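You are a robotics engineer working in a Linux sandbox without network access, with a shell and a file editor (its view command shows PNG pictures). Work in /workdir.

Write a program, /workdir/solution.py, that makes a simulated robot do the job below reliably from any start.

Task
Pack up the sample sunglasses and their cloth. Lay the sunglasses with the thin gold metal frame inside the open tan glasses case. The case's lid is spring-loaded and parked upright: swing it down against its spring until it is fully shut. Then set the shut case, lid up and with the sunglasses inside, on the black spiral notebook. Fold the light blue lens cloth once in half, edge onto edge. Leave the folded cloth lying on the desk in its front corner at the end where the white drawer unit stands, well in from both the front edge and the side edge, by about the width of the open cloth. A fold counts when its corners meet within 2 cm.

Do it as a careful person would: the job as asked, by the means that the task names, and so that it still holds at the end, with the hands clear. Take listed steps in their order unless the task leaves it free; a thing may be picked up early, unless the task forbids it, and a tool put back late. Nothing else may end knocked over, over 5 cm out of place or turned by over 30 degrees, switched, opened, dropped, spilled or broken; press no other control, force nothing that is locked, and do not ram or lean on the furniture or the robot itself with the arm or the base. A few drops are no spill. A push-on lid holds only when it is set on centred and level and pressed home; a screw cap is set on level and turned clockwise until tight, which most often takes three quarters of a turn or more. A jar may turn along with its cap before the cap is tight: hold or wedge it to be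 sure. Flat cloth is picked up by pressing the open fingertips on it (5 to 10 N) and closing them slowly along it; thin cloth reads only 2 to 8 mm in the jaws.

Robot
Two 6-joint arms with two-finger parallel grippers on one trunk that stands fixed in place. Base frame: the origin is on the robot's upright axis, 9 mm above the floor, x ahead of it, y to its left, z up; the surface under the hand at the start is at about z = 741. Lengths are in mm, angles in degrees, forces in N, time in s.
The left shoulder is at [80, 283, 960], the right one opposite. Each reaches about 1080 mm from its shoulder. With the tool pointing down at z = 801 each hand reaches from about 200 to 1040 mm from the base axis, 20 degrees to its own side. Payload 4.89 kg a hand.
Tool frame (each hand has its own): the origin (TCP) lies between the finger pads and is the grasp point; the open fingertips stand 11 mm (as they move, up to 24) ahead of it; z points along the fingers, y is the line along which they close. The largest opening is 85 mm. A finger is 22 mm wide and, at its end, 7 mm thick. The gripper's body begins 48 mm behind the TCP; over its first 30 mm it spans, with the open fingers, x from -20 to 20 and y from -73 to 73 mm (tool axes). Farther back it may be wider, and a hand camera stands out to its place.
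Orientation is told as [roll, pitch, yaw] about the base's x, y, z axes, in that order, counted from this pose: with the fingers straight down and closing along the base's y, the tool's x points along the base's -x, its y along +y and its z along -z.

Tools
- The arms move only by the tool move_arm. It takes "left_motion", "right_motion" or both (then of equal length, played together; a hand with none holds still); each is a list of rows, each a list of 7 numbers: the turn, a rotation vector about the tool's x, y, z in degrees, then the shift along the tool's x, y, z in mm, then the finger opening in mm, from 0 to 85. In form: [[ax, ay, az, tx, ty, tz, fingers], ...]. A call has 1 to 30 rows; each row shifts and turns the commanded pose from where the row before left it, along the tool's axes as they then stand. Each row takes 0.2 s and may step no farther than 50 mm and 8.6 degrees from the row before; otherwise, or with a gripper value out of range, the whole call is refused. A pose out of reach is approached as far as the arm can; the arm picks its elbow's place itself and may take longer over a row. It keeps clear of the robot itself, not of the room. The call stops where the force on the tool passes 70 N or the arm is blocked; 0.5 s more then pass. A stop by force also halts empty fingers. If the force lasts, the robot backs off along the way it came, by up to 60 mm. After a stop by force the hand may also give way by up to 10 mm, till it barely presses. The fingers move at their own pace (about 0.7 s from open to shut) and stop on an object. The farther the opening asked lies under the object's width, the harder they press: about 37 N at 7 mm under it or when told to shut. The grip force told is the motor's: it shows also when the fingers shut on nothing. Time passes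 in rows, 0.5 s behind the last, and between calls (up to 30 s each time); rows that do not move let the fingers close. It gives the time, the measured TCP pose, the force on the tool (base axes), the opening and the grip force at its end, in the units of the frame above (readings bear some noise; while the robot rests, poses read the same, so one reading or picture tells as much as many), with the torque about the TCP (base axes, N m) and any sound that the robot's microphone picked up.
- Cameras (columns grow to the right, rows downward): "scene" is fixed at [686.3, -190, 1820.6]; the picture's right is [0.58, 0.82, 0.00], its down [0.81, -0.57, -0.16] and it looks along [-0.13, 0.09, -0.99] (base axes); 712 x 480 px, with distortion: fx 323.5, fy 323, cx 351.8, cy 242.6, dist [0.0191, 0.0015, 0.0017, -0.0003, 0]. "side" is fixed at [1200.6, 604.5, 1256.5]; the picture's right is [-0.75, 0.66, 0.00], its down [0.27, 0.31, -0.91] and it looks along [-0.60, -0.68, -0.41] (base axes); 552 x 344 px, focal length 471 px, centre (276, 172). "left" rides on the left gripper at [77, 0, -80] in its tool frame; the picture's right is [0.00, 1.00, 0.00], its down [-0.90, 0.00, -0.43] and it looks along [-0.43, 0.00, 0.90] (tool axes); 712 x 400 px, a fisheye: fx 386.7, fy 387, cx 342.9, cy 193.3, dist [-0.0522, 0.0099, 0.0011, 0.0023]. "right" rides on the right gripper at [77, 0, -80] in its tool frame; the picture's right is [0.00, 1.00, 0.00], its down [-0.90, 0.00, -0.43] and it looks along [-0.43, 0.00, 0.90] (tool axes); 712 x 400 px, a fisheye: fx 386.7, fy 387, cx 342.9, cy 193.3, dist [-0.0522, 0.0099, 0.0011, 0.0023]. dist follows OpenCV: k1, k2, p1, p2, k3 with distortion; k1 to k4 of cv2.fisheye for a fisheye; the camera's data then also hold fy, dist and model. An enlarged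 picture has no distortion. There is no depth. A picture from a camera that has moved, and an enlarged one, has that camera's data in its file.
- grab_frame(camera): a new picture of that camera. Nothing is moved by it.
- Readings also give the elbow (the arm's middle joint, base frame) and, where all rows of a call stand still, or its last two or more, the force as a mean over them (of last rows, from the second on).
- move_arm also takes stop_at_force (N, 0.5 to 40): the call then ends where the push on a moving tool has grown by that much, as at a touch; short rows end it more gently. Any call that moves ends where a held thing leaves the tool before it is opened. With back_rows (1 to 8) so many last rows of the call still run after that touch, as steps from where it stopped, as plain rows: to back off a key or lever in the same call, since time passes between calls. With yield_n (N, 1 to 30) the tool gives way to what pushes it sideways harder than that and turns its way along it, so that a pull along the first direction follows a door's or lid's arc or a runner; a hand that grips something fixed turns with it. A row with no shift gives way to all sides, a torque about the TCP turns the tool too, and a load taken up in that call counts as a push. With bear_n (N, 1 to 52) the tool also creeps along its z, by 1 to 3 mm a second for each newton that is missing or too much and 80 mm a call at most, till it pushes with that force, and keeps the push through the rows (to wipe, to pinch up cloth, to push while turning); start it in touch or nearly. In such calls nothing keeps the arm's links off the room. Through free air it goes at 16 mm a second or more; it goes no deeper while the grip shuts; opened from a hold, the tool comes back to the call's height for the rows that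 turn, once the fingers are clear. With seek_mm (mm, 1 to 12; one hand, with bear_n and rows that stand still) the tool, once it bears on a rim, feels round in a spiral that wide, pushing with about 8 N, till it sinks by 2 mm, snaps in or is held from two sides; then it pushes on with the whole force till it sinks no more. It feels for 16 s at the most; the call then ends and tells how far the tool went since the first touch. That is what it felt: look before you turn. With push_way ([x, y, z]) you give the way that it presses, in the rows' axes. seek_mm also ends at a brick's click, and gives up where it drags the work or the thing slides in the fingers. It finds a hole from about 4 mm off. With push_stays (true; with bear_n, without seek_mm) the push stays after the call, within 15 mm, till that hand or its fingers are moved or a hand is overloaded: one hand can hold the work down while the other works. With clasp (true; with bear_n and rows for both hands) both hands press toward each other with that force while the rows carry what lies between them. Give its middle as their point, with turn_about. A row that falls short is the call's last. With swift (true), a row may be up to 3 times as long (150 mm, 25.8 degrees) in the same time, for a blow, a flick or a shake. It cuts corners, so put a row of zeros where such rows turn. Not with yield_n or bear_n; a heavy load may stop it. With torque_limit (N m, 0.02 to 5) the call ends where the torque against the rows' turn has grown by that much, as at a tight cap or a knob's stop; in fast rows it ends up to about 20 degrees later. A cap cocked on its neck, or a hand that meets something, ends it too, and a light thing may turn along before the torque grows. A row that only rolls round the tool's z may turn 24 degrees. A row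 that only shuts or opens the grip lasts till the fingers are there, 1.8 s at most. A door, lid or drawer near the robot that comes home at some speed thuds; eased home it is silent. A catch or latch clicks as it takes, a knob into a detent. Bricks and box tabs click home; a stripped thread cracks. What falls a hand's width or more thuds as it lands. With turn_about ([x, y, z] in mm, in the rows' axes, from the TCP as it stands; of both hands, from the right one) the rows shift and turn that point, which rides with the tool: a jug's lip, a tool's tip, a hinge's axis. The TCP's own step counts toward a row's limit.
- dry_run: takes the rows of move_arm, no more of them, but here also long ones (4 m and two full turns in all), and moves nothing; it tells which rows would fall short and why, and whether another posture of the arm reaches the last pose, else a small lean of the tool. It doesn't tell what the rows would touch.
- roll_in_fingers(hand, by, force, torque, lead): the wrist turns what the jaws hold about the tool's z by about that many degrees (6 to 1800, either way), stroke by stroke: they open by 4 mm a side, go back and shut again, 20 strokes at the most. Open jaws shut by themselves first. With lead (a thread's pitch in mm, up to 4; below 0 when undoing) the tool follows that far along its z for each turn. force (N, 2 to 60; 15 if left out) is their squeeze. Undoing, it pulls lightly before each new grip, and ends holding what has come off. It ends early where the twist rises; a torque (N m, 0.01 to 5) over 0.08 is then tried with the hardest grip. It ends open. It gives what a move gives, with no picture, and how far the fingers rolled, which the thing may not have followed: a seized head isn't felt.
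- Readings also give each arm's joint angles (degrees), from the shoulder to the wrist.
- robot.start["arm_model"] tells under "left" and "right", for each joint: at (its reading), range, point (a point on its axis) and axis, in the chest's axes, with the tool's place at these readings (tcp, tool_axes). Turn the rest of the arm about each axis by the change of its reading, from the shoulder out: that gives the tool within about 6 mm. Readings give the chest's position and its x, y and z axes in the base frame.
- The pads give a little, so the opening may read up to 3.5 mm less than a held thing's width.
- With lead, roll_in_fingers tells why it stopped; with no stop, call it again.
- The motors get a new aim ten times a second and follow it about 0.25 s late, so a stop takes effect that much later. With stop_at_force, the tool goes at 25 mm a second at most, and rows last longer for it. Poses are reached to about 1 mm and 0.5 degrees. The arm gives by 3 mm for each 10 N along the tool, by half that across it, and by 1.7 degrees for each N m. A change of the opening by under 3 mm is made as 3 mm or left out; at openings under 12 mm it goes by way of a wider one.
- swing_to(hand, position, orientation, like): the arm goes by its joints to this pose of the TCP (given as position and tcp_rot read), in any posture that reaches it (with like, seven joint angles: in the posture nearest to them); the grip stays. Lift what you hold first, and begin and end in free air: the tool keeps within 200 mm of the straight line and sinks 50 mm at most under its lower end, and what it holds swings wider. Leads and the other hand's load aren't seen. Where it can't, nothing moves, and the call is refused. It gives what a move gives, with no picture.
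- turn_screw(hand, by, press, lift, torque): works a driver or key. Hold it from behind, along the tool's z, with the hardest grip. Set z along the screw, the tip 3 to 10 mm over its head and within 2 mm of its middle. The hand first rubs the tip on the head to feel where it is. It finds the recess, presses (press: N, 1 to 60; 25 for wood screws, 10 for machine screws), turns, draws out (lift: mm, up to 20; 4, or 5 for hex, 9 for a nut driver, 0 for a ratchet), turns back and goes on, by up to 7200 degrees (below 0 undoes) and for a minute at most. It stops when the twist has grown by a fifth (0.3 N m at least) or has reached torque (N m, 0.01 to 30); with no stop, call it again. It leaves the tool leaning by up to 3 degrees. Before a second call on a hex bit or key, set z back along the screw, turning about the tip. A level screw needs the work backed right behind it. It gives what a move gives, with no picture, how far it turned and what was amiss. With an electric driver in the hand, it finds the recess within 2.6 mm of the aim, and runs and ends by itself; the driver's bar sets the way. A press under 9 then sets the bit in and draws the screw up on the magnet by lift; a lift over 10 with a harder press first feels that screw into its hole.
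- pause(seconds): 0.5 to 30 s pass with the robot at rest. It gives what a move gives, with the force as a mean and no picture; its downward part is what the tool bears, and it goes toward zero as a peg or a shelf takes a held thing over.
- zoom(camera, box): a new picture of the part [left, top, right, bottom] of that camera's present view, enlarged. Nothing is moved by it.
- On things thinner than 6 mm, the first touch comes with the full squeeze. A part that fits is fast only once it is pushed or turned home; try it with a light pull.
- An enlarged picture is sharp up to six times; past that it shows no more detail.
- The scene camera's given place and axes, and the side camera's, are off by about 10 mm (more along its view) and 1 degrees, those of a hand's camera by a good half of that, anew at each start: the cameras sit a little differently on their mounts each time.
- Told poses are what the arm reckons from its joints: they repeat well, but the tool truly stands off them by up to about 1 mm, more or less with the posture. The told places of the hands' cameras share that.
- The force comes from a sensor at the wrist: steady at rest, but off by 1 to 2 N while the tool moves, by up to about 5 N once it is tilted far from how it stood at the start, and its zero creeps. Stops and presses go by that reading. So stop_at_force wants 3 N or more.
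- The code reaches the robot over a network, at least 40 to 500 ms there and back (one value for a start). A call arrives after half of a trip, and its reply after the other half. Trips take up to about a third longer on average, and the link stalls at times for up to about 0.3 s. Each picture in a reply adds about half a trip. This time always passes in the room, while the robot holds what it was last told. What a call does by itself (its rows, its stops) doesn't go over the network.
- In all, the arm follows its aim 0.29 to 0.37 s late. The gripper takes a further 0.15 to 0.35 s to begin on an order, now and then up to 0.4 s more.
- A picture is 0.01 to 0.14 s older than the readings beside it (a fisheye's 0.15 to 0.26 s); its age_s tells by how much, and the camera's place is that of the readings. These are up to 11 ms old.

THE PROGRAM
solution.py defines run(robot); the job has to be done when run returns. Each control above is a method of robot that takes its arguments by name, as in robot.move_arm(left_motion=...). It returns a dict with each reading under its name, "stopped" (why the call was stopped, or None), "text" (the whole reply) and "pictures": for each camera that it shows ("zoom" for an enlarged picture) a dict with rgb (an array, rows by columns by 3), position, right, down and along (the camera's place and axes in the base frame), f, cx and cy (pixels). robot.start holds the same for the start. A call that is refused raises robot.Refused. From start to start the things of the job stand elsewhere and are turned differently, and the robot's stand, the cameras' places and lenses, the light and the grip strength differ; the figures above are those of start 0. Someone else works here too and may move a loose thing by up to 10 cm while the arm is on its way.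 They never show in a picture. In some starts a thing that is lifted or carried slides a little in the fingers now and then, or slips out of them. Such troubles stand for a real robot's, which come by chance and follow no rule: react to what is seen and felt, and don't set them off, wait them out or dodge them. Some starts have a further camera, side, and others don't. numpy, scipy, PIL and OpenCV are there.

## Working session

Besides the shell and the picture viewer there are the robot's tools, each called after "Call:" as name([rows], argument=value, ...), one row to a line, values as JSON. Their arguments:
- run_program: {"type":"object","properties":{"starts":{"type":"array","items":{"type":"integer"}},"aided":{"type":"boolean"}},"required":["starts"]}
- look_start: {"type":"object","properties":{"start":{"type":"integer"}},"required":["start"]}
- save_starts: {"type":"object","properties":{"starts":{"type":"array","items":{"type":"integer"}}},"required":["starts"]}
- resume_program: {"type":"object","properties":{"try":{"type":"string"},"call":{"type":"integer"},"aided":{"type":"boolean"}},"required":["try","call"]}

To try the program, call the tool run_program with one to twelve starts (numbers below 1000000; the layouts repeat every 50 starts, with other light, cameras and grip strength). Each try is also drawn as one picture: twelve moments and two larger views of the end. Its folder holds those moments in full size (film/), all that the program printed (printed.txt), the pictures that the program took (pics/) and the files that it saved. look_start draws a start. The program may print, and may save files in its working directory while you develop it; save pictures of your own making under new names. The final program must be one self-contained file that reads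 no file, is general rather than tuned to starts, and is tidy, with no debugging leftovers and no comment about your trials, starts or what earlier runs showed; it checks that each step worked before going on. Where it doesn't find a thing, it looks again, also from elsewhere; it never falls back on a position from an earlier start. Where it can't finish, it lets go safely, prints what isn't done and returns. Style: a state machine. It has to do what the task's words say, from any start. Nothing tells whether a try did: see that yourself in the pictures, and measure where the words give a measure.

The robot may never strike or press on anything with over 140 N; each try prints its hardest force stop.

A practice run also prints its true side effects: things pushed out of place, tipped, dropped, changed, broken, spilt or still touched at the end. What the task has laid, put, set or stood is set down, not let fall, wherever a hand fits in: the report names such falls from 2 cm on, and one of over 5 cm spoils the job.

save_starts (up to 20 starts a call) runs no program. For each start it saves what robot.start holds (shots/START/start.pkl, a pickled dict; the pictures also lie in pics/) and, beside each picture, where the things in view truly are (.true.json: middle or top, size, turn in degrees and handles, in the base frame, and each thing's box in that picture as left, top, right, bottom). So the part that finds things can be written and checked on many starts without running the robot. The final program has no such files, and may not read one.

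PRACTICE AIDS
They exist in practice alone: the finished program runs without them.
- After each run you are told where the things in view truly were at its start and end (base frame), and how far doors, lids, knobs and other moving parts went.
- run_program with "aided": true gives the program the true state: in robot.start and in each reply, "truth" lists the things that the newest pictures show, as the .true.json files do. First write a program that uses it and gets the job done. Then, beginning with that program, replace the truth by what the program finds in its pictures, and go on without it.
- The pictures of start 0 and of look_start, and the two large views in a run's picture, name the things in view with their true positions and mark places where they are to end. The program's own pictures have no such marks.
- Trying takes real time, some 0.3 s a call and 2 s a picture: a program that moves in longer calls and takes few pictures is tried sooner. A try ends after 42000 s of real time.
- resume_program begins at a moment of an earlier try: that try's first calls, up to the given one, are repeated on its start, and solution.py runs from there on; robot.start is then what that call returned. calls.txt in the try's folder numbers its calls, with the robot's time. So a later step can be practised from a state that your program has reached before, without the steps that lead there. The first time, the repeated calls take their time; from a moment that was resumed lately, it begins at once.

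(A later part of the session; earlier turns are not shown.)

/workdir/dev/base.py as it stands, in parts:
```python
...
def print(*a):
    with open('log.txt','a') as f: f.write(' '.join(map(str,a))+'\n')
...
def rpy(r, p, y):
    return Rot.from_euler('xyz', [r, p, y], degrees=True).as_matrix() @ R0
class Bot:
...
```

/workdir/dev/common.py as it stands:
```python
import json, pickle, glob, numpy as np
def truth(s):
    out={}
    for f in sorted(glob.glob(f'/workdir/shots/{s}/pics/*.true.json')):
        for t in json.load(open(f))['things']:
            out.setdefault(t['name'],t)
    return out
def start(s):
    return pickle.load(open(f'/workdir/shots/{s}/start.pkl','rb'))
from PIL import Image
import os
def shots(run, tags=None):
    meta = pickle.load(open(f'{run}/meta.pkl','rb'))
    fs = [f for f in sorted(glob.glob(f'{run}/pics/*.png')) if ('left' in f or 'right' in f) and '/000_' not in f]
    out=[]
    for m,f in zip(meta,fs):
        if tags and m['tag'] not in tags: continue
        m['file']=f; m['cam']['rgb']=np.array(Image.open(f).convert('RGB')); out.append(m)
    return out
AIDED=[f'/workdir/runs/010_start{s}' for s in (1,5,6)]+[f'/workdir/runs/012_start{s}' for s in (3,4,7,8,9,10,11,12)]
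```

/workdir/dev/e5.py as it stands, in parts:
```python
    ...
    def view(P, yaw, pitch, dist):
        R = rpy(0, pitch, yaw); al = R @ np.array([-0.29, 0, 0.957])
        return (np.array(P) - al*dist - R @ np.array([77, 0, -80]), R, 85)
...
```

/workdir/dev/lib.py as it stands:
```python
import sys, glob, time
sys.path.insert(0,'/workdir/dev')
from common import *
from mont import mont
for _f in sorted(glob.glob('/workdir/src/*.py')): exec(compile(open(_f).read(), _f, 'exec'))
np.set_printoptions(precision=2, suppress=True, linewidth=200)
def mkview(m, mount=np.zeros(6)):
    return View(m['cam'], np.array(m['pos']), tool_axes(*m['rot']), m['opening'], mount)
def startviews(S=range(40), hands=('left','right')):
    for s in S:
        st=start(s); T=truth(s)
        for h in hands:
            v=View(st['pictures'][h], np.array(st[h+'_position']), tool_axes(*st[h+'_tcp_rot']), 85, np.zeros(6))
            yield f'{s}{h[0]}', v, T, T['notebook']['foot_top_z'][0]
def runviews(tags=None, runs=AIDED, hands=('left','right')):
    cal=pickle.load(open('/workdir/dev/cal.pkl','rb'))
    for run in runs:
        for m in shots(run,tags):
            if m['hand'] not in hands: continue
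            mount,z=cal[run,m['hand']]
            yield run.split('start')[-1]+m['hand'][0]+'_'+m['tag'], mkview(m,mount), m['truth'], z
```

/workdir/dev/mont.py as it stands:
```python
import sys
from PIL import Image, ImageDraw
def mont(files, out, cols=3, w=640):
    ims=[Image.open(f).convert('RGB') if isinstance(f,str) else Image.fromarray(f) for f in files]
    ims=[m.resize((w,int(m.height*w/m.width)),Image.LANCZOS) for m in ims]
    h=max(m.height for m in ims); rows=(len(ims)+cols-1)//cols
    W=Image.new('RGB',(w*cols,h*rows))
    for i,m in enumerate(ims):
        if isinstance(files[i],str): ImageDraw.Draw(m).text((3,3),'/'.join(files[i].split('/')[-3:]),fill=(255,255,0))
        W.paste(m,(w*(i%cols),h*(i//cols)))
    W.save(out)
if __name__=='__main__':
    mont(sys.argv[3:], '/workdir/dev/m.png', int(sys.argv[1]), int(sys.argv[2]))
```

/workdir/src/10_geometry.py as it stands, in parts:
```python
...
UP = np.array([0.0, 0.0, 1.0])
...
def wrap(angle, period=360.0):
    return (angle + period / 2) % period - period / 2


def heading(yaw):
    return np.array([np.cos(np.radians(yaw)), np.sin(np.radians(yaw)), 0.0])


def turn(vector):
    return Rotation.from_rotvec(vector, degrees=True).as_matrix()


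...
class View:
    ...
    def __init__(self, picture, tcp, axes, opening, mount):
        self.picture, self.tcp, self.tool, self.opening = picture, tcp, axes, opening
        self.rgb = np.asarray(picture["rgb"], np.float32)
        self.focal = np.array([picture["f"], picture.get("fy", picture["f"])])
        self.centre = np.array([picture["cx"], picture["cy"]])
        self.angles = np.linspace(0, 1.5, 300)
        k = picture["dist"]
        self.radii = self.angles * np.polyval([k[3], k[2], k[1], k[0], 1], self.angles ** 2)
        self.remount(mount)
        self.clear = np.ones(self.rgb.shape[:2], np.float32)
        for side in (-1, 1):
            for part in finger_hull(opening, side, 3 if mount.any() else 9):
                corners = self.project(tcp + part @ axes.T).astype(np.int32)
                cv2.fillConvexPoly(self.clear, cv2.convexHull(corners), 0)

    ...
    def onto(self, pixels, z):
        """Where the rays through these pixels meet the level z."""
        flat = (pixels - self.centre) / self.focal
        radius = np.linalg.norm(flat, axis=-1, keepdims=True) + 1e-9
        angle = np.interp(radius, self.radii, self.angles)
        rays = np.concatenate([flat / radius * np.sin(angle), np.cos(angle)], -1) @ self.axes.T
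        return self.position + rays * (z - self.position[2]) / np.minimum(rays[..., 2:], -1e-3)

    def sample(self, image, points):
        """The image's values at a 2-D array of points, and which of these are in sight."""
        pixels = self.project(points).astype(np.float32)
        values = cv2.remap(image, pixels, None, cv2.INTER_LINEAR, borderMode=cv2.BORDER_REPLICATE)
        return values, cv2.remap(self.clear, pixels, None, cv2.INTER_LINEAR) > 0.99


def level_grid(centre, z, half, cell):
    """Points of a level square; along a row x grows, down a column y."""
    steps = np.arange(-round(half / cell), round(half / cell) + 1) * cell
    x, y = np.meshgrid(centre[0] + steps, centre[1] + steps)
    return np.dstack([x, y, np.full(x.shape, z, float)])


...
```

View /workdir/dev/m.png

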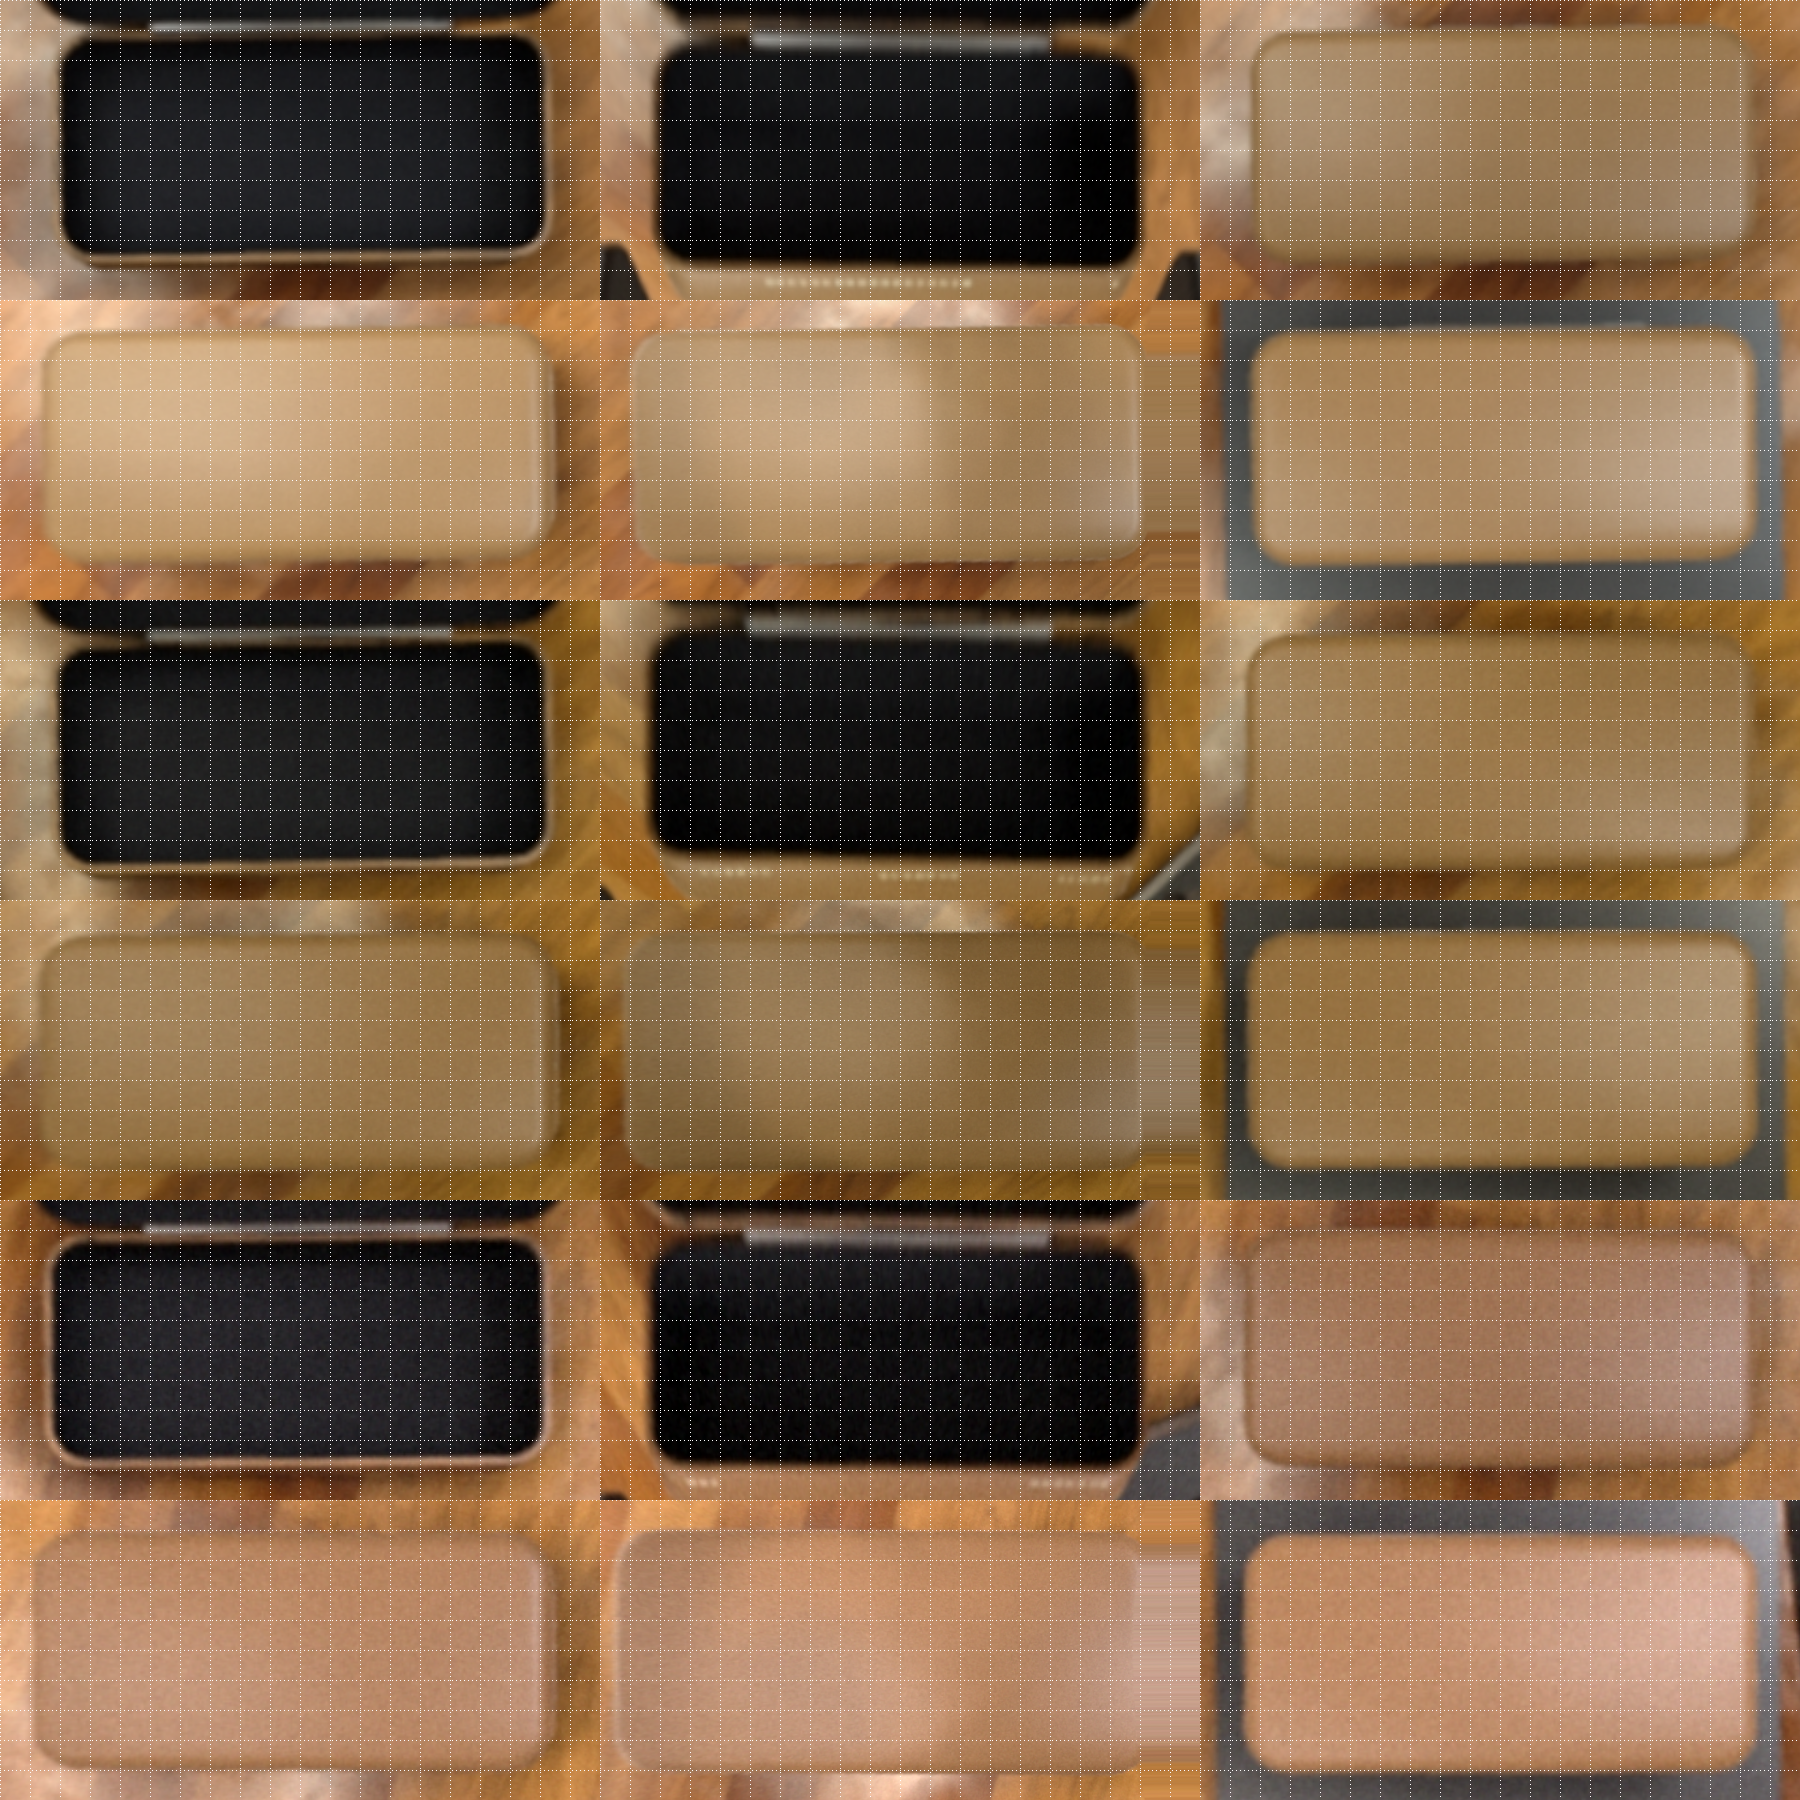

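```bash
cd /workdir && cat > src/20_finding.py <<'EOF'
Spot = namedtuple("Spot", "centre yaw score")
Shape = namedtuple("Shape", "tone outlines level band period contrast enough")


def ramp(value, none, full):
    return np.clip((value - none) / (full - none), 0, 1)


def placed(points, spot):
    return points @ turn(UP * spot.yaw).T + spot.centre


def local_to(spot, points):
    return (points - spot.centre) @ turn(UP * spot.yaw)


def resampled(corners, spacing):
    """Evenly spaced points along a closed outline."""
    ring = np.vstack([corners, corners[:1]]).astype(float)
    run = np.append(0, np.cumsum(np.linalg.norm(np.diff(ring, axis=0), axis=1)))
    stops = np.linspace(0, run[-1], int(run[-1] / spacing), endpoint=False)
    return np.column_stack([np.interp(stops, run, column) for column in ring.T])


def rounded_box(length, width, radius, z, spacing=6):
    signs = ((1, 1), (-1, 1), (-1, -1), (1, -1))
    return resampled([np.array([sx * (length / 2 - radius), sy * (width / 2 - radius), z])
                      + radius * heading(90 * quarter + angle)
                      for quarter, (sx, sy) in enumerate(signs) for angle in range(0, 91, 15)], spacing)


def outward(outline):
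    """Outward normals of a level, anticlockwise outline."""
    normals = np.cross(np.roll(outline, -1, 0) - np.roll(outline, 1, 0), UP)
    return normals / np.linalg.norm(normals, axis=1, keepdims=True)


def lens_outlines():
    flat = np.array([(9.5, 5), (11, -3), (15, -11), (22, -16), (38, -14.5), (54, -9), (60, -2), (63, 10),
                     (62, 15), (50, 16.5), (30, 15.5), (15, 12)])
    lens = resampled(np.column_stack([flat, 23 - 6 * (flat[:, 0] / 63) ** 2]), 4)
    return [lens, lens[::-1] * [-1, 1, 1]]


def shades(view):
    """Brightness and warmth of each pixel, both 1 for the desk's wood."""
    rgb = cv2.GaussianBlur(view.rgb, (0, 0), 1.0)
    red, green, blue = cv2.split(rgb)
    wood = (red > 1.15 * green) & (red > 1.6 * blue) & (red > 70)
    usual = np.median(rgb[wood], axis=0) if wood.sum() > 2000 else np.array([165, 100, 50], np.float32)
    return rgb.max(-1) / usual[0], (red - blue) / (usual[0] - usual[2])


# A tone marks each pixel: 1 if it looks like the thing, -1 if like the thing's surroundings.

def lens_tone(view):
    bright, warm = shades(view)
    return 1 - 2 * ramp(np.abs(warm) + 0.6 * bright, 0.45, 0.95)


def lining_tone(view):
    bright, warm = shades(view)
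    return ramp(bright + warm, 0.55, 0.35) - ramp(warm, 0.15, 0.4)


def notebook_tone(view):
    bright, warm = shades(view)
    grey = ramp(np.abs(warm), 0.4, 0.22) * ramp(bright, 1.0, 0.7) * ramp(bright, 0.18, 0.3)
    return grey - np.maximum(ramp(warm, 0.3, 0.55), ramp(bright, 0.9, 1.2))


def cloth_tone(view):
    red, green, blue = cv2.split(cv2.GaussianBlur(view.rgb, (0, 0), 1.0))
    return 2 * ramp((green + blue) / (2 * red + 10), 1.04, 1.14) * ramp(green, 50, 80) - 1


def leather_tone(view):
    bright, warm = shades(view)
    colour = np.log(view.rgb + 40)
    grain = np.linalg.norm(cv2.GaussianBlur(colour, (0, 0), 1.8) - cv2.GaussianBlur(colour, (0, 0), 4), axis=-1)
    smooth = ramp(cv2.GaussianBlur(grain, (0, 0), 1.5), 0.03, 0.008)
    return smooth * (1 + ramp(warm, 0.15, 0.3) * ramp(bright, 0.4, 0.55)) - 1


def wood_tone(view):
    red, green, blue = cv2.split(cv2.GaussianBlur(view.rgb, (0, 0), 1.0) + 5)
    glow = (red - green) / (red + green) + (red - blue) / (red + blue) / 2
    usual = np.percentile(glow, 75)
    return 2 * ramp(glow, 0.35 * usual, 0.75 * usual) - 1


GLASSES = Shape(lens_tone, lens_outlines(), 21, (0, 6), 360, 30, 0.6)
OPEN_CASE = Shape(lining_tone, [rounded_box(162, 72, 11, 22)], 22, (0, 6), 180, 30, 0.45)
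SHUT_CASE = Shape(leather_tone, [rounded_box(167, 77, 14, 38)], 38, (-5, 5), 180, 7, 0.5)
NOTEBOOK = Shape(notebook_tone, [rounded_box(210, 152, 3, 12)], 12, (0, 12), 180, 20, 0.45)
OPEN_CLOTH = Shape(cloth_tone, [rounded_box(150, 150, 1, 1)], 1, (0, 10), 90, 30, 0.6)


def search(view, tone, shape, near, reach, count):
    """The places and turns, within reach of a point, at which a shape best covers its tone."""
    cell = 3.0
    radius = max(np.linalg.norm(outline[:, :2], axis=1).max() for outline in shape.outlines) + shape.band[1]
    half = int(radius / cell) + 1
    grid = level_grid(near, near[2] + shape.level, reach + half * cell, cell)
    plan, seen = view.sample(tone, grid)

    def filled(yaw, grown):
        mask = np.zeros((2 * half + 1,) * 2, np.float32)
        for outline in shape.outlines:
            points = (outline + (grown - cell / 2) * outward(outline)) @ turn(UP * yaw).T
            cv2.fillPoly(mask, [np.round((points[:, :2] / cell + half) * 16).astype(np.int32)], 1, shift=4)
        return mask

    yaws, responses = np.arange(0, min(shape.period, 180), 6), []
    for yaw in yaws:
        inside = filled(yaw, shape.band[0])
        around = filled(yaw, shape.band[1]) - inside
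        responses.append(cv2.matchTemplate(plan * seen, inside / inside.sum() - around / around.sum(), cv2.TM_CCORR))
    best, turns = np.max(responses, 0), yaws[np.argmax(responses, 0)]
    peaks = np.argwhere((best == cv2.dilate(best, np.ones((7, 7)))) & (best > 0.15))
    peaks = sorted(map(tuple, peaks), key=lambda peak: -best[peak])[:count]
    return [Spot(grid[row + half, column + half] - UP * shape.level, turns[row, column], 0) for row, column in peaks]


def edge_offsets(view, points, normals):
    """For each outline point: how far out the nearest strong edge lies, its contrast, and if it is in sight."""
    pixel = np.clip(np.linalg.norm(points.mean(0) - view.position) / view.focal[0], 0.7, 2.0)
    steps = np.arange(-12, 13) * pixel / 2
    colours, seen = view.sample(view.soft, points[:, None] + steps[:, None] * normals[:, None])
    change = np.linalg.norm(colours[:, 6:] - colours[:, :-6], axis=-1)
    peak = change.argmax(1)
    crisp = (peak > 0) & (peak < change.shape[1] - 1)
    return steps[3:-3][peak], change.max(1) * crisp, seen.all(1)


def fit_outline(view, points, normals, spot, contrast):
    """Moves an outline onto the edges near it; the score is the share of it that has an edge."""
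    moves = np.array(list(itertools.product(range(-3, 4), repeat=2)), float) @ np.eye(2, 3)
    lever = np.degrees(1 / np.linalg.norm(points[:, :2], axis=1).max())
    for step in (2.5, 1.0):
        trials = []
        for yaw in spot.yaw + np.arange(-3, 4) * step * lever:
            sides = [view.sample(view.soft, placed(points + way * (step + 0.5) * normals, spot._replace(yaw=yaw))
                                 + step * moves[:, None]) for way in (-0.8, 0.8)]
            change = np.linalg.norm(sides[0][0] - sides[1][0], axis=-1) * sides[0][1] * sides[1][1]
            merit = np.tanh(change / (2.5 * contrast)).mean(1)
            trials.append(Spot(spot.centre + step * moves[merit.argmax()], yaw, merit.max()))
        spot = max(trials, key=lambda trial: trial.score)
    for _ in range(4):
        spin = turn(UP * spot.yaw)
        offsets, strength, seen = edge_offsets(view, placed(points, spot), normals @ spin.T)
        weight = seen * ramp(strength, contrast / 2, 1.5 * contrast) / (1 + (offsets / 2) ** 2)
        effect = np.column_stack([normals[:, :2], np.radians(np.cross(points, normals)[:, 2])])
        dx, dy, dyaw = np.linalg.solve(effect.T * weight @ effect + np.eye(3), effect.T * weight @ offsets)
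        support = (seen & (strength > contrast) & (np.abs(offsets) < 3)).sum() / max(seen.sum(), 0.75 * len(seen))
        spot = Spot(spot.centre + spin @ [dx, dy, 0], wrap(spot.yaw + dyaw), support)
    return spot


def cover(view, tone, outline):
    """How well the inside of an outline shows the tone."""
    middle = outline.mean(0)
    values, seen = view.sample(tone, middle + np.array([0.25, 0.5, 0.65, 0.8])[:, None, None] * (outline - middle))
    return float(np.mean((values[seen] + 1) / 2)) if seen.any() else 0.0


def find(view, shape, near, reach, check=None):
    """Where a thing of this shape stands, within reach of a point on its support; None if it isn't seen."""
    tone = shape.tone(view).astype(np.float32)
    points, normals = np.vstack(shape.outlines), np.vstack([outward(outline) for outline in shape.outlines])
    found = []
    for rough in search(view, tone, shape, near, reach, 6):
        for flip in range(0, shape.period, 180):
            spot = fit_outline(view, points, normals, rough._replace(yaw=rough.yaw + flip), shape.contrast)
            score = spot.score * min(cover(view, tone, placed(outline, spot)) for outline in shape.outlines)
            if score >= shape.enough and (check is None or check(view, spot)):
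                found.append(spot._replace(score=score))
    return max(found, key=lambda spot: spot.score, default=None)
EOF
python3 - <<'EOF'
p='/workdir/src/10_geometry.py'; s=open(p).read()
s=s.replace('''        self.focal =''','''        self.soft = cv2.GaussianBlur(self.rgb, (0, 0), 1.0)
        self.focal =''')
open(p,'w').write(s)
p='/workdir/src/20_finding.py'; s=open(p).read()
s=s.replace('cv2.GaussianBlur(view.rgb, (0, 0), 1.0)','view.soft')
open(p,'w').write(s)
EOF
cd dev && cat > t7.py <<'EOF'
from lib import *
def test(views, shape, name, dyaw=0, dz=0, reach=350, tol=6, verbose=False):
    print('==',name); E=[]; t0=time.time(); cnt=0
    for n,v,T,z in views:
        t=T[name]; c=np.array([*t['centre'][:2],z+dz]); tr=Spot(c,t.get('yaw',0)+dyaw,0); cnt+=1
        vis=v.sample(v.rgb,placed(np.vstack(shape.outlines),tr)[None])[1].mean()
        s=find(v,shape._replace(enough=0.05),np.array([*v.onto(v.centre,z)[:2],z+dz]),reach)
        if s is None:
            if vis>.7: print(n,'NONE vis %.2f'%vis)
            continue
        e=np.append(local_to(tr,s.centre)[:2],wrap(s.yaw-tr.yaw,shape.period))
        ok=np.abs(e[:2]).max()<tol and abs(e[2])<8
        if ok and vis>.9: E.append([*e,s.score])
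        if verbose or (not ok and (vis>.7 or s.score>shape.enough-.12)) or (ok and vis>.9 and s.score<shape.enough+.1): print(n,'ok ' if ok else 'BAD',e,'score %.2f vis %.2f'%(s.score,vis))
    E=np.array(E); print(len(E),'of',cnt,'mean',E.mean(0),'sd',E.std(0),'min',E.min(0),'max',E.max(0),'%.2fs'%((time.time()-t0)/cnt))
if __name__=='__main__':
    test(runviews(('cal1','cal2','survey','case','ghover','glow')),GLASSES,'gold sunglasses')
    test(runviews(('cal1','cal2','survey','case','filled','chigh'),hands=['left']),OPEN_CASE,'tan glasses case')
    test(runviews(('cal1','cal2','survey')),NOTEBOOK,'notebook',90)
    R=[AIDED[i] for i in (0,1,2,6,8)]
    test(runviews(('shut','shover','slow'),R),SHUT_CASE,'tan glasses case',verbose=True)
    test(runviews(('set',),R),SHUT_CASE,'tan glasses case',dz=13)
EOF
python3 t7.py
```

```text
== gold sunglasses
1l_cal1 BAD [10.11 -2.42  1.46] score 0.82 vis 0.76
1r_cal1 BAD [813.85  39.41  75.73] score 0.61 vis 0.10
1l_cal2 BAD [ 87.57 217.72  83.61] score 0.49 vis 0.00
1r_survey BAD [ 386.62  -52.14 -177.8 ] score 0.40 vis 1.00
5l_cal1 BAD [ -30.98  148.55 -109.71] score 0.40 vis 1.00
5r_survey BAD [-89.45 381.   -77.29] score 0.40 vis 0.86
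5l_ghover ok  [ 1.02 -0.04 -0.29] score 0.68 vis 1.00
6r_survey BAD [372.94 -79.24  77.19] score 0.41 vis 1.00
3l_cal1 ok  [ 0.43  1.56 -0.04] score 0.63 vis 0.97
3l_survey ok  [-1.08 -1.6  -0.62] score 0.68 vis 1.00
3r_survey BAD [218.32 357.21  15.62] score 0.39 vis 1.00
4r_survey BAD [ 233.37 -366.78  -47.65] score 0.46 vis 1.00
7l_cal1 ok  [2.1  2.43 1.2 ] score 0.63 vis 1.00
7r_cal1 BAD [  11.6   185.37 -165.31] score 0.51 vis 0.57
7r_survey BAD [183.68 251.78 156.86] score 0.40 vis 1.00
8r_survey BAD [-173.97  410.29 -142.44] score 0.39 vis 1.00
9l_cal1 ok  [4.6  3.4  0.13] score 0.47 vis 1.00
9l_cal2 ok  [ 0.79  1.11 -1.76] score 0.68 vis 0.91
9r_survey BAD [239.85 169.52 123.91] score 0.39 vis 1.00
10l_cal1 ok  [-1.7   0.12 -7.77] score 0.54 vis 1.00
10r_survey BAD [  32.15 -312.38    4.2 ] score 0.39 vis 1.00
11l_cal1 BAD [ 3.5  -6.58 -0.7 ] score 0.59 vis 1.00
11r_cal1 BAD [ 554.48 -663.97 -164.28] score 0.57 vis 0.00
11r_survey BAD [  93.89 -557.59  106.72] score 0.40 vis 1.00
12r_survey BAD [397.28 104.25  76.18] score 0.40 vis 1.00
12l_case BAD [401.53 -34.05 166.36] score 0.49 vis 0.13
41 of 99 mean [ 0.56  0.01 -0.1   0.82] sd [1.49 1.14 1.5  0.12] min [-2.09 -2.3  -7.77  0.47] max [5.27 3.4  2.59 1.  ] 0.17s
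== tan glasses case
1l_chigh BAD [ 0.85 73.12  0.83] score 0.70 vis 0.70
5l_chigh BAD [ 2.53 72.87  0.28] score 0.85 vis 0.76
3l_chigh BAD [-2.24 68.29  0.17] score 0.69 vis 0.68
4l_chigh BAD [-3.82 72.41  0.1 ] score 0.79 vis 0.70
4l_filled BAD [-8.37 78.11  0.14] score 0.74 vis 1.00
7l_chigh BAD [-2.41 69.94  2.07] score 0.72 vis 0.70
8l_chigh BAD [-3.6  69.9   0.88] score 0.81 vis 0.70
10l_chigh BAD [-4.36 76.79 -0.13] score 0.85 vis 0.72
12l_cal1 BAD [   5.61 -241.79   39.13] score 0.38 vis 0.35
41 of 60 mean [-0.07  0.4   0.18  0.94] sd [1.02 0.72 0.43 0.1 ] min [-2.18 -0.84 -0.49  0.7 ] max [3.41 2.4  1.19 1.  ] 0.13s
== notebook
3l_survey BAD [ 0.69 -7.36 -0.13] score 0.93 vis 1.00
4l_cal2 BAD [-38.89 -29.08 -89.91] score 0.50 vis 0.45
7l_cal2 BAD [10.42 -9.78 -0.54] score 0.40 vis 0.31
8r_cal1 BAD [-0.1  -7.88  0.68] score 0.75 vis 0.87
8r_cal2 BAD [-345.37 -472.87   81.17] score 0.35 vis 0.25
9r_cal1 BAD [ -1.97 -10.46   0.4 ] score 0.77 vis 0.85
11r_cal1 BAD [-9.53 -0.2  -0.22] score 0.74 vis 0.69
23 of 66 mean [-0.05 -2.36  0.41  0.84] sd [2.08 1.52 0.5  0.11] min [-4.72 -5.57 -0.85  0.56] max [3.52 0.81 1.13 1.  ] 0.15s
== tan glasses case
1l_shut ok  [-0.08  2.21  0.8 ] score 0.77 vis 1.00
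1l_shover ok  [1.52 2.47 0.59] score 0.74 vis 1.00
1l_slow ok  [-1.21  1.74  0.83] score 0.94 vis 0.87
5l_shut ok  [-1.51  0.25  1.26] score 0.73 vis 1.00
5l_shover ok  [-1.45 -0.12 -0.07] score 0.79 vis 1.00
5l_slow ok  [-3.25 -0.34  0.44] score 0.97 vis 0.86
6l_shut ok  [0.42 0.24 1.09] score 0.77 vis 1.00
6l_shover ok  [ 0.93 -0.6   0.8 ] score 0.80 vis 1.00
6l_slow ok  [-3.59 -1.19  0.26] score 0.90 vis 1.00
8l_shut ok  [-0.22  1.12  1.04] score 0.82 vis 1.00
8l_shover ok  [-1.82 -0.01  0.27] score 0.81 vis 1.00
8l_slow ok  [-2.14 -0.12  0.45] score 0.97 vis 0.91
10l_shut ok  [-1.82  0.71 -1.09] score 0.81 vis 1.00
10l_shover ok  [-2.89 -1.7  -1.04] score 0.81 vis 1.00
10l_slow ok  [-5.64 -0.45 -0.75] score 0.98 vis 0.86
12 of 15 mean [-1.05  0.27  0.36  0.81] sd [1.5  1.18 0.74 0.06] min [-3.59 -1.7  -1.09  0.73] max [1.52 2.47 1.26 0.97] 0.14s
== tan glasses case
5 of 5 mean [0.04 0.22 0.34 0.83] sd [0.81 1.02 0.28 0.04] min [-0.87 -1.08 -0.09  0.76] max [1.28 2.   0.72 0.87] 0.14s
```

```bash
cd /workdir/dev && cat > t8.py <<'EOF'
from lib import *
print([ (k,t['centre'],t.get('size')) for k,t in truth(1).items() if 'glass' in k])
ims=[]
x,y=np.meshgrid(np.arange(-85,85,1/2),np.arange(35,-35,-1/2))
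import itertools
for n,v,T,z in itertools.chain(runviews(('cal1','cal2','survey','case')),startviews(range(0,40),['left'])):
    s=find(v,GLASSES._replace(enough=0.42),np.array([*v.onto(v.centre,z)[:2],z]),500)
    if s is None: continue
    ok=np.linalg.norm(s.centre[:2]-T['gold sunglasses']['centre'][:2])<30
    r,g,b=cv2.split(v.soft); wood=(r>1.15*g)&(r>1.6*b)&(r>70); ref=np.median(v.soft[wood],0)
    P=np.array([[[xx,yy,23] for yy in np.arange(6,17,1)] for xx in np.arange(-8,9,2)])
    c,_=v.sample(v.soft,placed(P,s)); 
    gold=(c[...,1]-c[...,2]*.5)/(ref[1]-ref[2]*.5); k=gold.argmax(1); cc=c[np.arange(len(k)),k]
    gv=np.median(gold.max(1)); hue=np.median(cc[:,1]/cc[:,0])/(ref[1]/ref[0])
    if not ok or gv<1.0 or hue<1.15 or s.score<.6:
        im=v.sample(v.rgb,placed(np.dstack([x,y,x*0+22]),s))[0].astype(np.uint8)
        cv2.putText(im,'%s %d s%.2f g%.2f h%.2f'%(n,ok,s.score,gv,hue),(2,12),0,.45,(0,255,255)); ims.append(im)
mont(ims[:50],'m.png',5,340)
EOF
python3 t8.py
```

```text
[('gold sunglasses', [328.0, 470.0, 771.0], [141.0, 36.0, 19.0]), ('tan glasses case', [493.0, 446.0, 766.0], [167.0, 77.0, 22.0]), ('gold sunglasses inner arm', [334.0, 486.0, 762.0], None), ('gold sunglasses outer arm', [345.0, 464.0, 758.0], None)]
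```

View /workdir/dev/m.png

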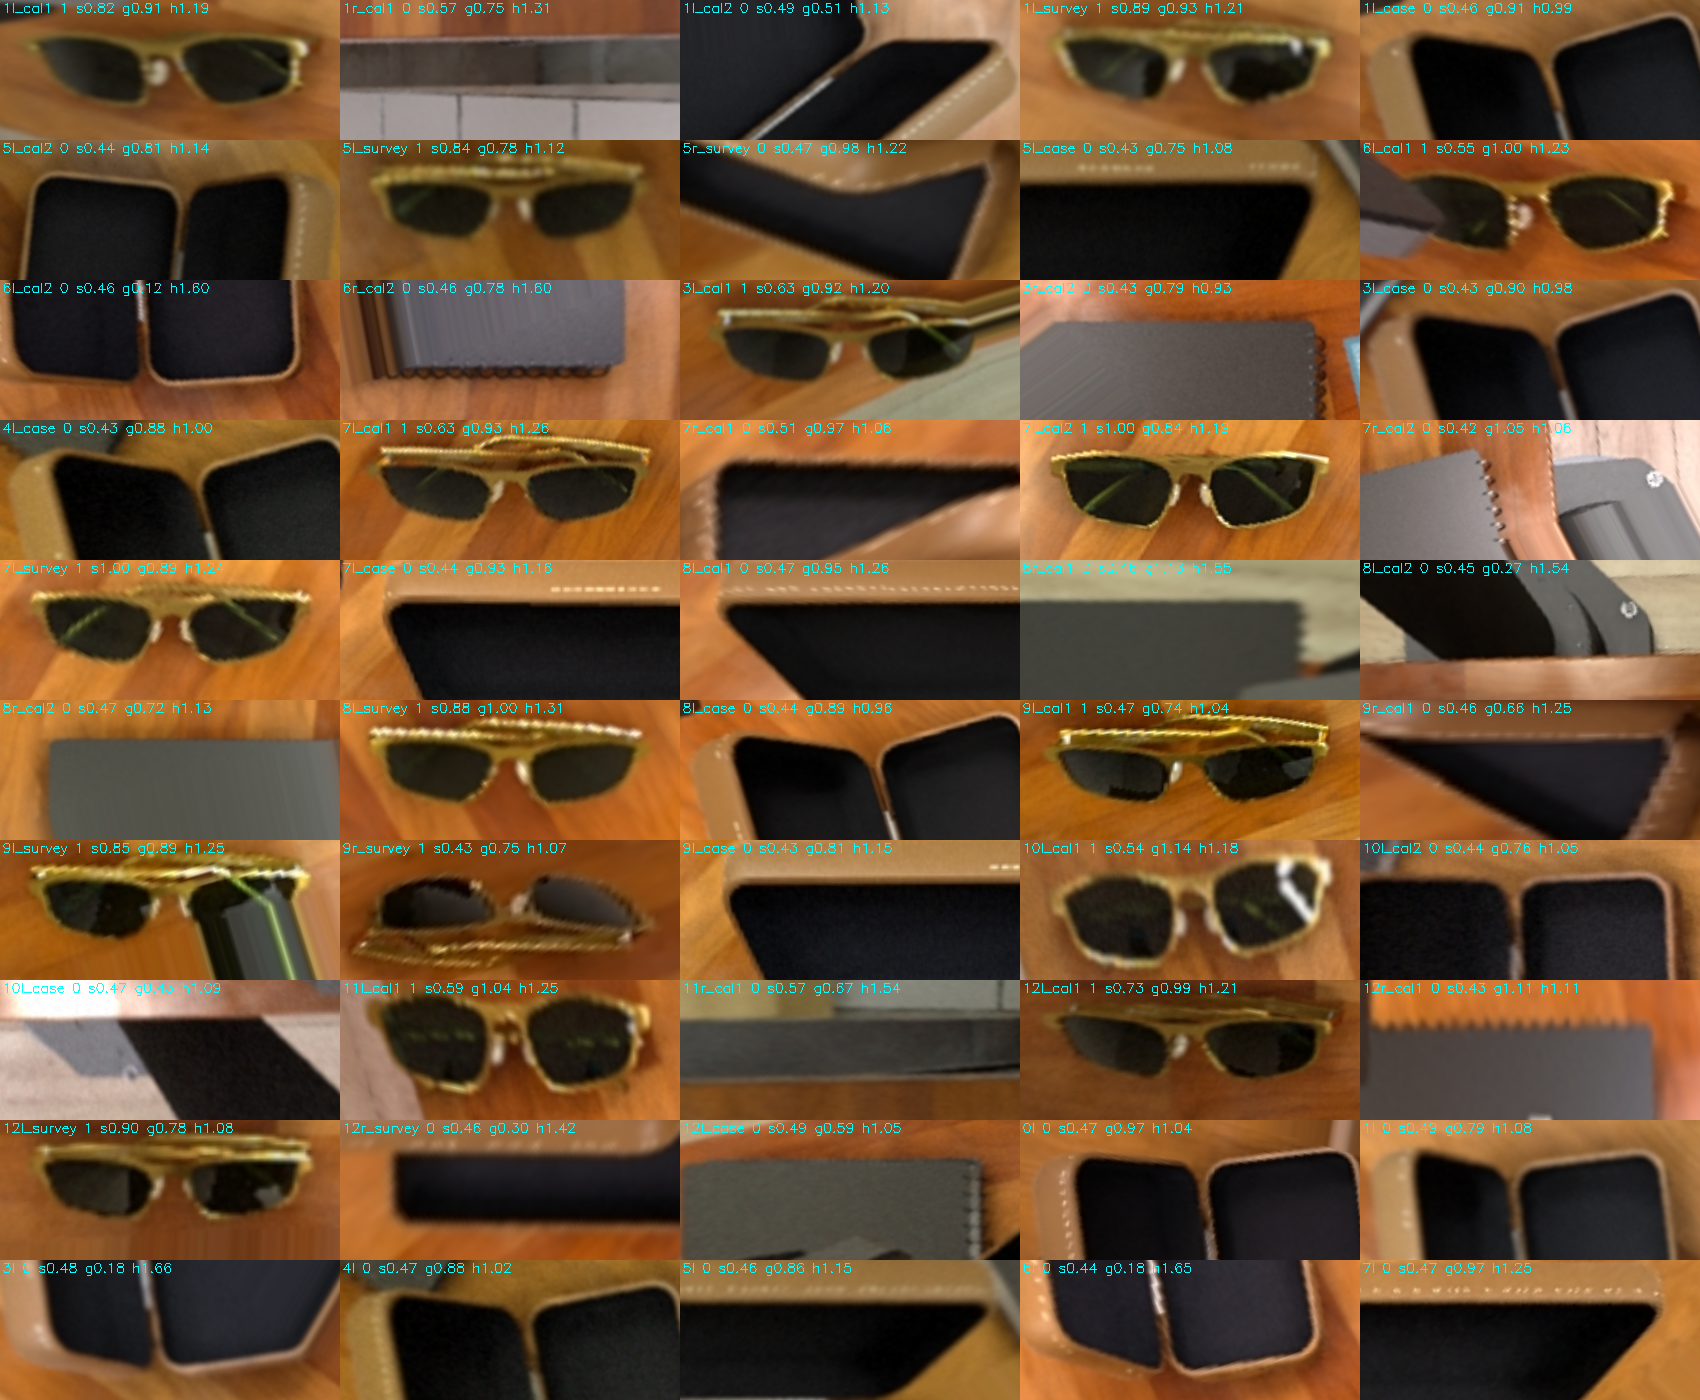

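```bash
cd /workdir && cat > dev/e7.py <<'EOF'
def run(robot):
    b = Bot(robot); h='left'
    def dry(way):
        rows = b.rows(h, way, step=4000, turn=720)
        try: r = robot.dry_run(left_motion=rows)
        except robot.Refused as e: print('REFUSED', e); return
        print([np.round(w[0]).tolist() for w in way], {k: v for k, v in r.items() if k not in ('truth','pictures')})
    dry([([420,420,900], rpy(0,0,0), 56), ([420,420,770], None, 56)])
    dry([([300,420,900], rpy(0,0,0), 56), ([300,420,770], None, 56)])
    dry([([330,420,900], rpy(-15,0,-90), 56), ([295,420,770], None, 56)])
    dry([([330,420,900], rpy(-25,0,-90), 56), ([260,420,770], None, 56)])
    dry([([450,250,900], rpy(0,0,-90), 56), ([450,250,900], rpy(0,0,-170), 56)])
    dry([([340,-40,900], rpy(0,0,0), 56), ([340,-40,780], None, 56)])
    dry([([300,-140,900], rpy(0,0,0), 56), ([300,-140,780], None, 56)])
    dry([([660,-140,900], rpy(0,0,0), 56), ([660,-140,780], None, 56)])
    for x,z in ((450,1160),(420,1160),(400,1100),(380,1000),(400,1000),(420,1000)):
        dry([([x,380,z], rpy(0,17,0), 56)])
EOF
cat dev/base.py dev/e7.py > solution.py
```

```text
(no output)
```

Call:
run_program(starts=[9], aided=true)

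```text
start 9: the program ran to its end; ended at 2 s after 14 calls; force stops 0; side effects: none; picture: runs/013_start9/film.png
truly, at the start (base frame, mm): gold sunglasses middle [308.0, 347.0, 767.0], turned -106.0 degrees; tan case top [484.0, 227.0, 753.0], turned -131.0 degrees; tan case lid middle [530.0, 187.0, 809.0], turned to 100.0 degrees (shut 0.0, open 100.0); tan glasses case middle [484.0, 227.0, 762.0], turned -131.0 degrees; notebook middle [384.0, 7.0, 757.0], turned -72.0 degrees; lens cloth middle [463.0, -205.0, 751.0], its own corners [[379.0, -141.0, 751.0], [399.0, -290.0, 751.0], [548.0, -269.0, 751.0], [527.0, -121.0, 751.0]], 100% lying open; desk right corner top [464.0, -210.0, 751.0], turned -86.0 degrees; caliper slide middle [655.0, -128.0, 754.0], slid to 0.0 (shut 0.0, open 150.0); caliper middle [657.0, -196.0, 753.0], turned -86.0 degrees; eraser middle [651.0, -22.0, 757.0], turned -16.0 degrees; black felt pen middle [818.0, 484.0, 756.0], turned -45.0 degrees; ruler roller middle [809.0, 241.0, 760.0], turned to 0.1 degrees (shut 0.0, open 360.0); rolling ruler middle [827.0, 253.0, 761.0], turned -57.0 degrees; sunglasses sketch middle [798.0, 585.0, 751.0], its own corners [[623.0, 605.0, 751.0], [735.0, 421.0, 751.0], [974.0, 565.0, 751.0], [862.0, 750.0, 751.0]], 100% lying open; black felt pen cap middle [697.0, 129.0, 757.0], turned -116.0 degrees; gold sunglasses inner arm middle [323.0, 356.0, 758.0], turned to -0.0 degrees (shut 0.0, open 86.0)
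truly, at the end (base frame, mm): gold sunglasses middle [308.0, 347.0, 767.0], turned -106.0 degrees; tan case top [484.0, 227.0, 753.0], turned -131.0 degrees; tan case lid middle [530.0, 187.0, 809.0], turned to 100.0 degrees (shut 0.0, open 100.0); tan glasses case middle [484.0, 227.0, 762.0], turned -131.0 degrees; notebook middle [384.0, 7.0, 757.0], turned -72.0 degrees; lens cloth middle [463.0, -205.0, 751.0], its own corners [[379.0, -141.0, 751.0], [399.0, -290.0, 751.0], [548.0, -269.0, 751.0], [527.0, -121.0, 751.0]], 100% lying open; desk right corner top [464.0, -210.0, 751.0], turned -86.0 degrees; caliper slide middle [655.0, -128.0, 754.0], slid to 0.0 (shut 0.0, open 150.0); caliper middle [657.0, -196.0, 753.0], turned -86.0 degrees; eraser middle [651.0, -22.0, 757.0], turned -16.0 degrees; black felt pen middle [818.0, 484.0, 756.0], turned -45.0 degrees; ruler roller middle [809.0, 241.0, 760.0], turned to 0.1 degrees (shut 0.0, open 360.0); rolling ruler middle [827.0, 253.0, 761.0], turned -57.0 degrees; sunglasses sketch middle [798.0, 585.0, 751.0], its own corners [[623.0, 605.0, 751.0], [735.0, 421.0, 751.0], [974.0, 565.0, 751.0], [862.0, 750.0, 751.0]], 100% lying open; black felt pen cap middle [697.0, 129.0, 757.0], turned -116.0 degrees; gold sunglasses inner arm middle [323.0, 356.0, 758.0], turned to -0.0 degrees (shut 0.0, open 86.0)
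truly, parts that move: tan case lid turns from 0 (shut) to 100 (open) degrees: 100 at the start, 100 to 100 on the way, 100 at the end; caliper slide slides from 0 (shut) to 150 (open) mm: 0 at the start, 0 to 0 on the way, 0 at the end; ruler roller turns from 0 (shut) to 360 (open) degrees: 0.1 at the start, 0.1 to 0.1 on the way, 0.1 at the end; gold sunglasses inner arm turns from 0 (shut) to 86 (open) degrees: -0 at the start, -0 to -0 on the way, -0 at the end
```

```bash
cd /workdir && cat $(ls -d runs/* | tail -1)/log.txt | cut -c1-900
```

```text
[[420, 420, 900], [420, 420, 770]] {'stopped': None, 'text': 'every row is in reach', 'every row is in reach': ''}
[[300, 420, 900], [300, 420, 770]] {'stopped': None, 'text': "left hand would fall short: row 2 (row 2: the arm would meet the robot's body; short by 65.0 mm and 0.0 degrees; another posture of the arm reaches the last pose)", 'left hand would fall short': "row 2 (row 2: the arm would meet the robot's body; short by 65.0 mm and 0.0 degrees; another posture of the arm reaches the last pose)"}
[[330, 420, 900], [295, 420, 770]] {'stopped': None, 'text': 'every row is in reach', 'every row is in reach': ''}
[[330, 420, 900], [260, 420, 770]] {'stopped': None, 'text': 'every row is in reach', 'every row is in reach': ''}
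[[450, 250, 900], [450, 250, 900]] {'stopped': None, 'text': 'every row is in reach', 'every row is in reach': ''}
[[340, -40, 900], [340, -40, 780]] {'stopped': None, 'text': 'every row is in reach', 'every row is in reach': ''}
[[300, -140, 900], [300, -140, 780]] {'stopped': None, 'text': 'every row is in reach', 'every row is in reach': ''}
[[660, -140, 900], [660, -140, 780]] {'stopped': None, 'text': 'left hand would fall short: row 1, 2 (row 1: the arm would meet the other arm; short by 106.0 mm and 0.0 degrees; no clear posture reaches the last pose from here; it does with the tool turned by [-30.0, 0.0, 0.0] degrees about the base axes)', 'left hand would fall short': 'row 1, 2 (row 1: the arm would meet the other arm; short by 106.0 mm and 0.0 degrees; no clear posture reaches the last pose from here; it does with the tool turned by [-30.0, 0.0, 0.0] degrees about the base axes)'}
[[450, 380, 1160]] {'stopped': None, 'text': 'every row is in reach', 'every row is in reach': ''}
[[420, 380, 1160]] {'stopped': None, 'text': 'every row is in reach', 'every row is in reach': ''}
[[400, 380, 1100]] {'stopped': None, 'text': 'every row is in reach', 'every row is in reach': ''}
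[[380, 380, 1000]] {'stopped': None, 'text': 'every row is in reach', 'every row is in reach': ''}
[[400, 380, 1000]] {'stopped': None, 'text': 'every row is in reach', 'every row is in reach': ''}
[[420, 380, 1000]] {'stopped': None, 'text': 'every row is in reach', 'every row is in reach': ''}
```

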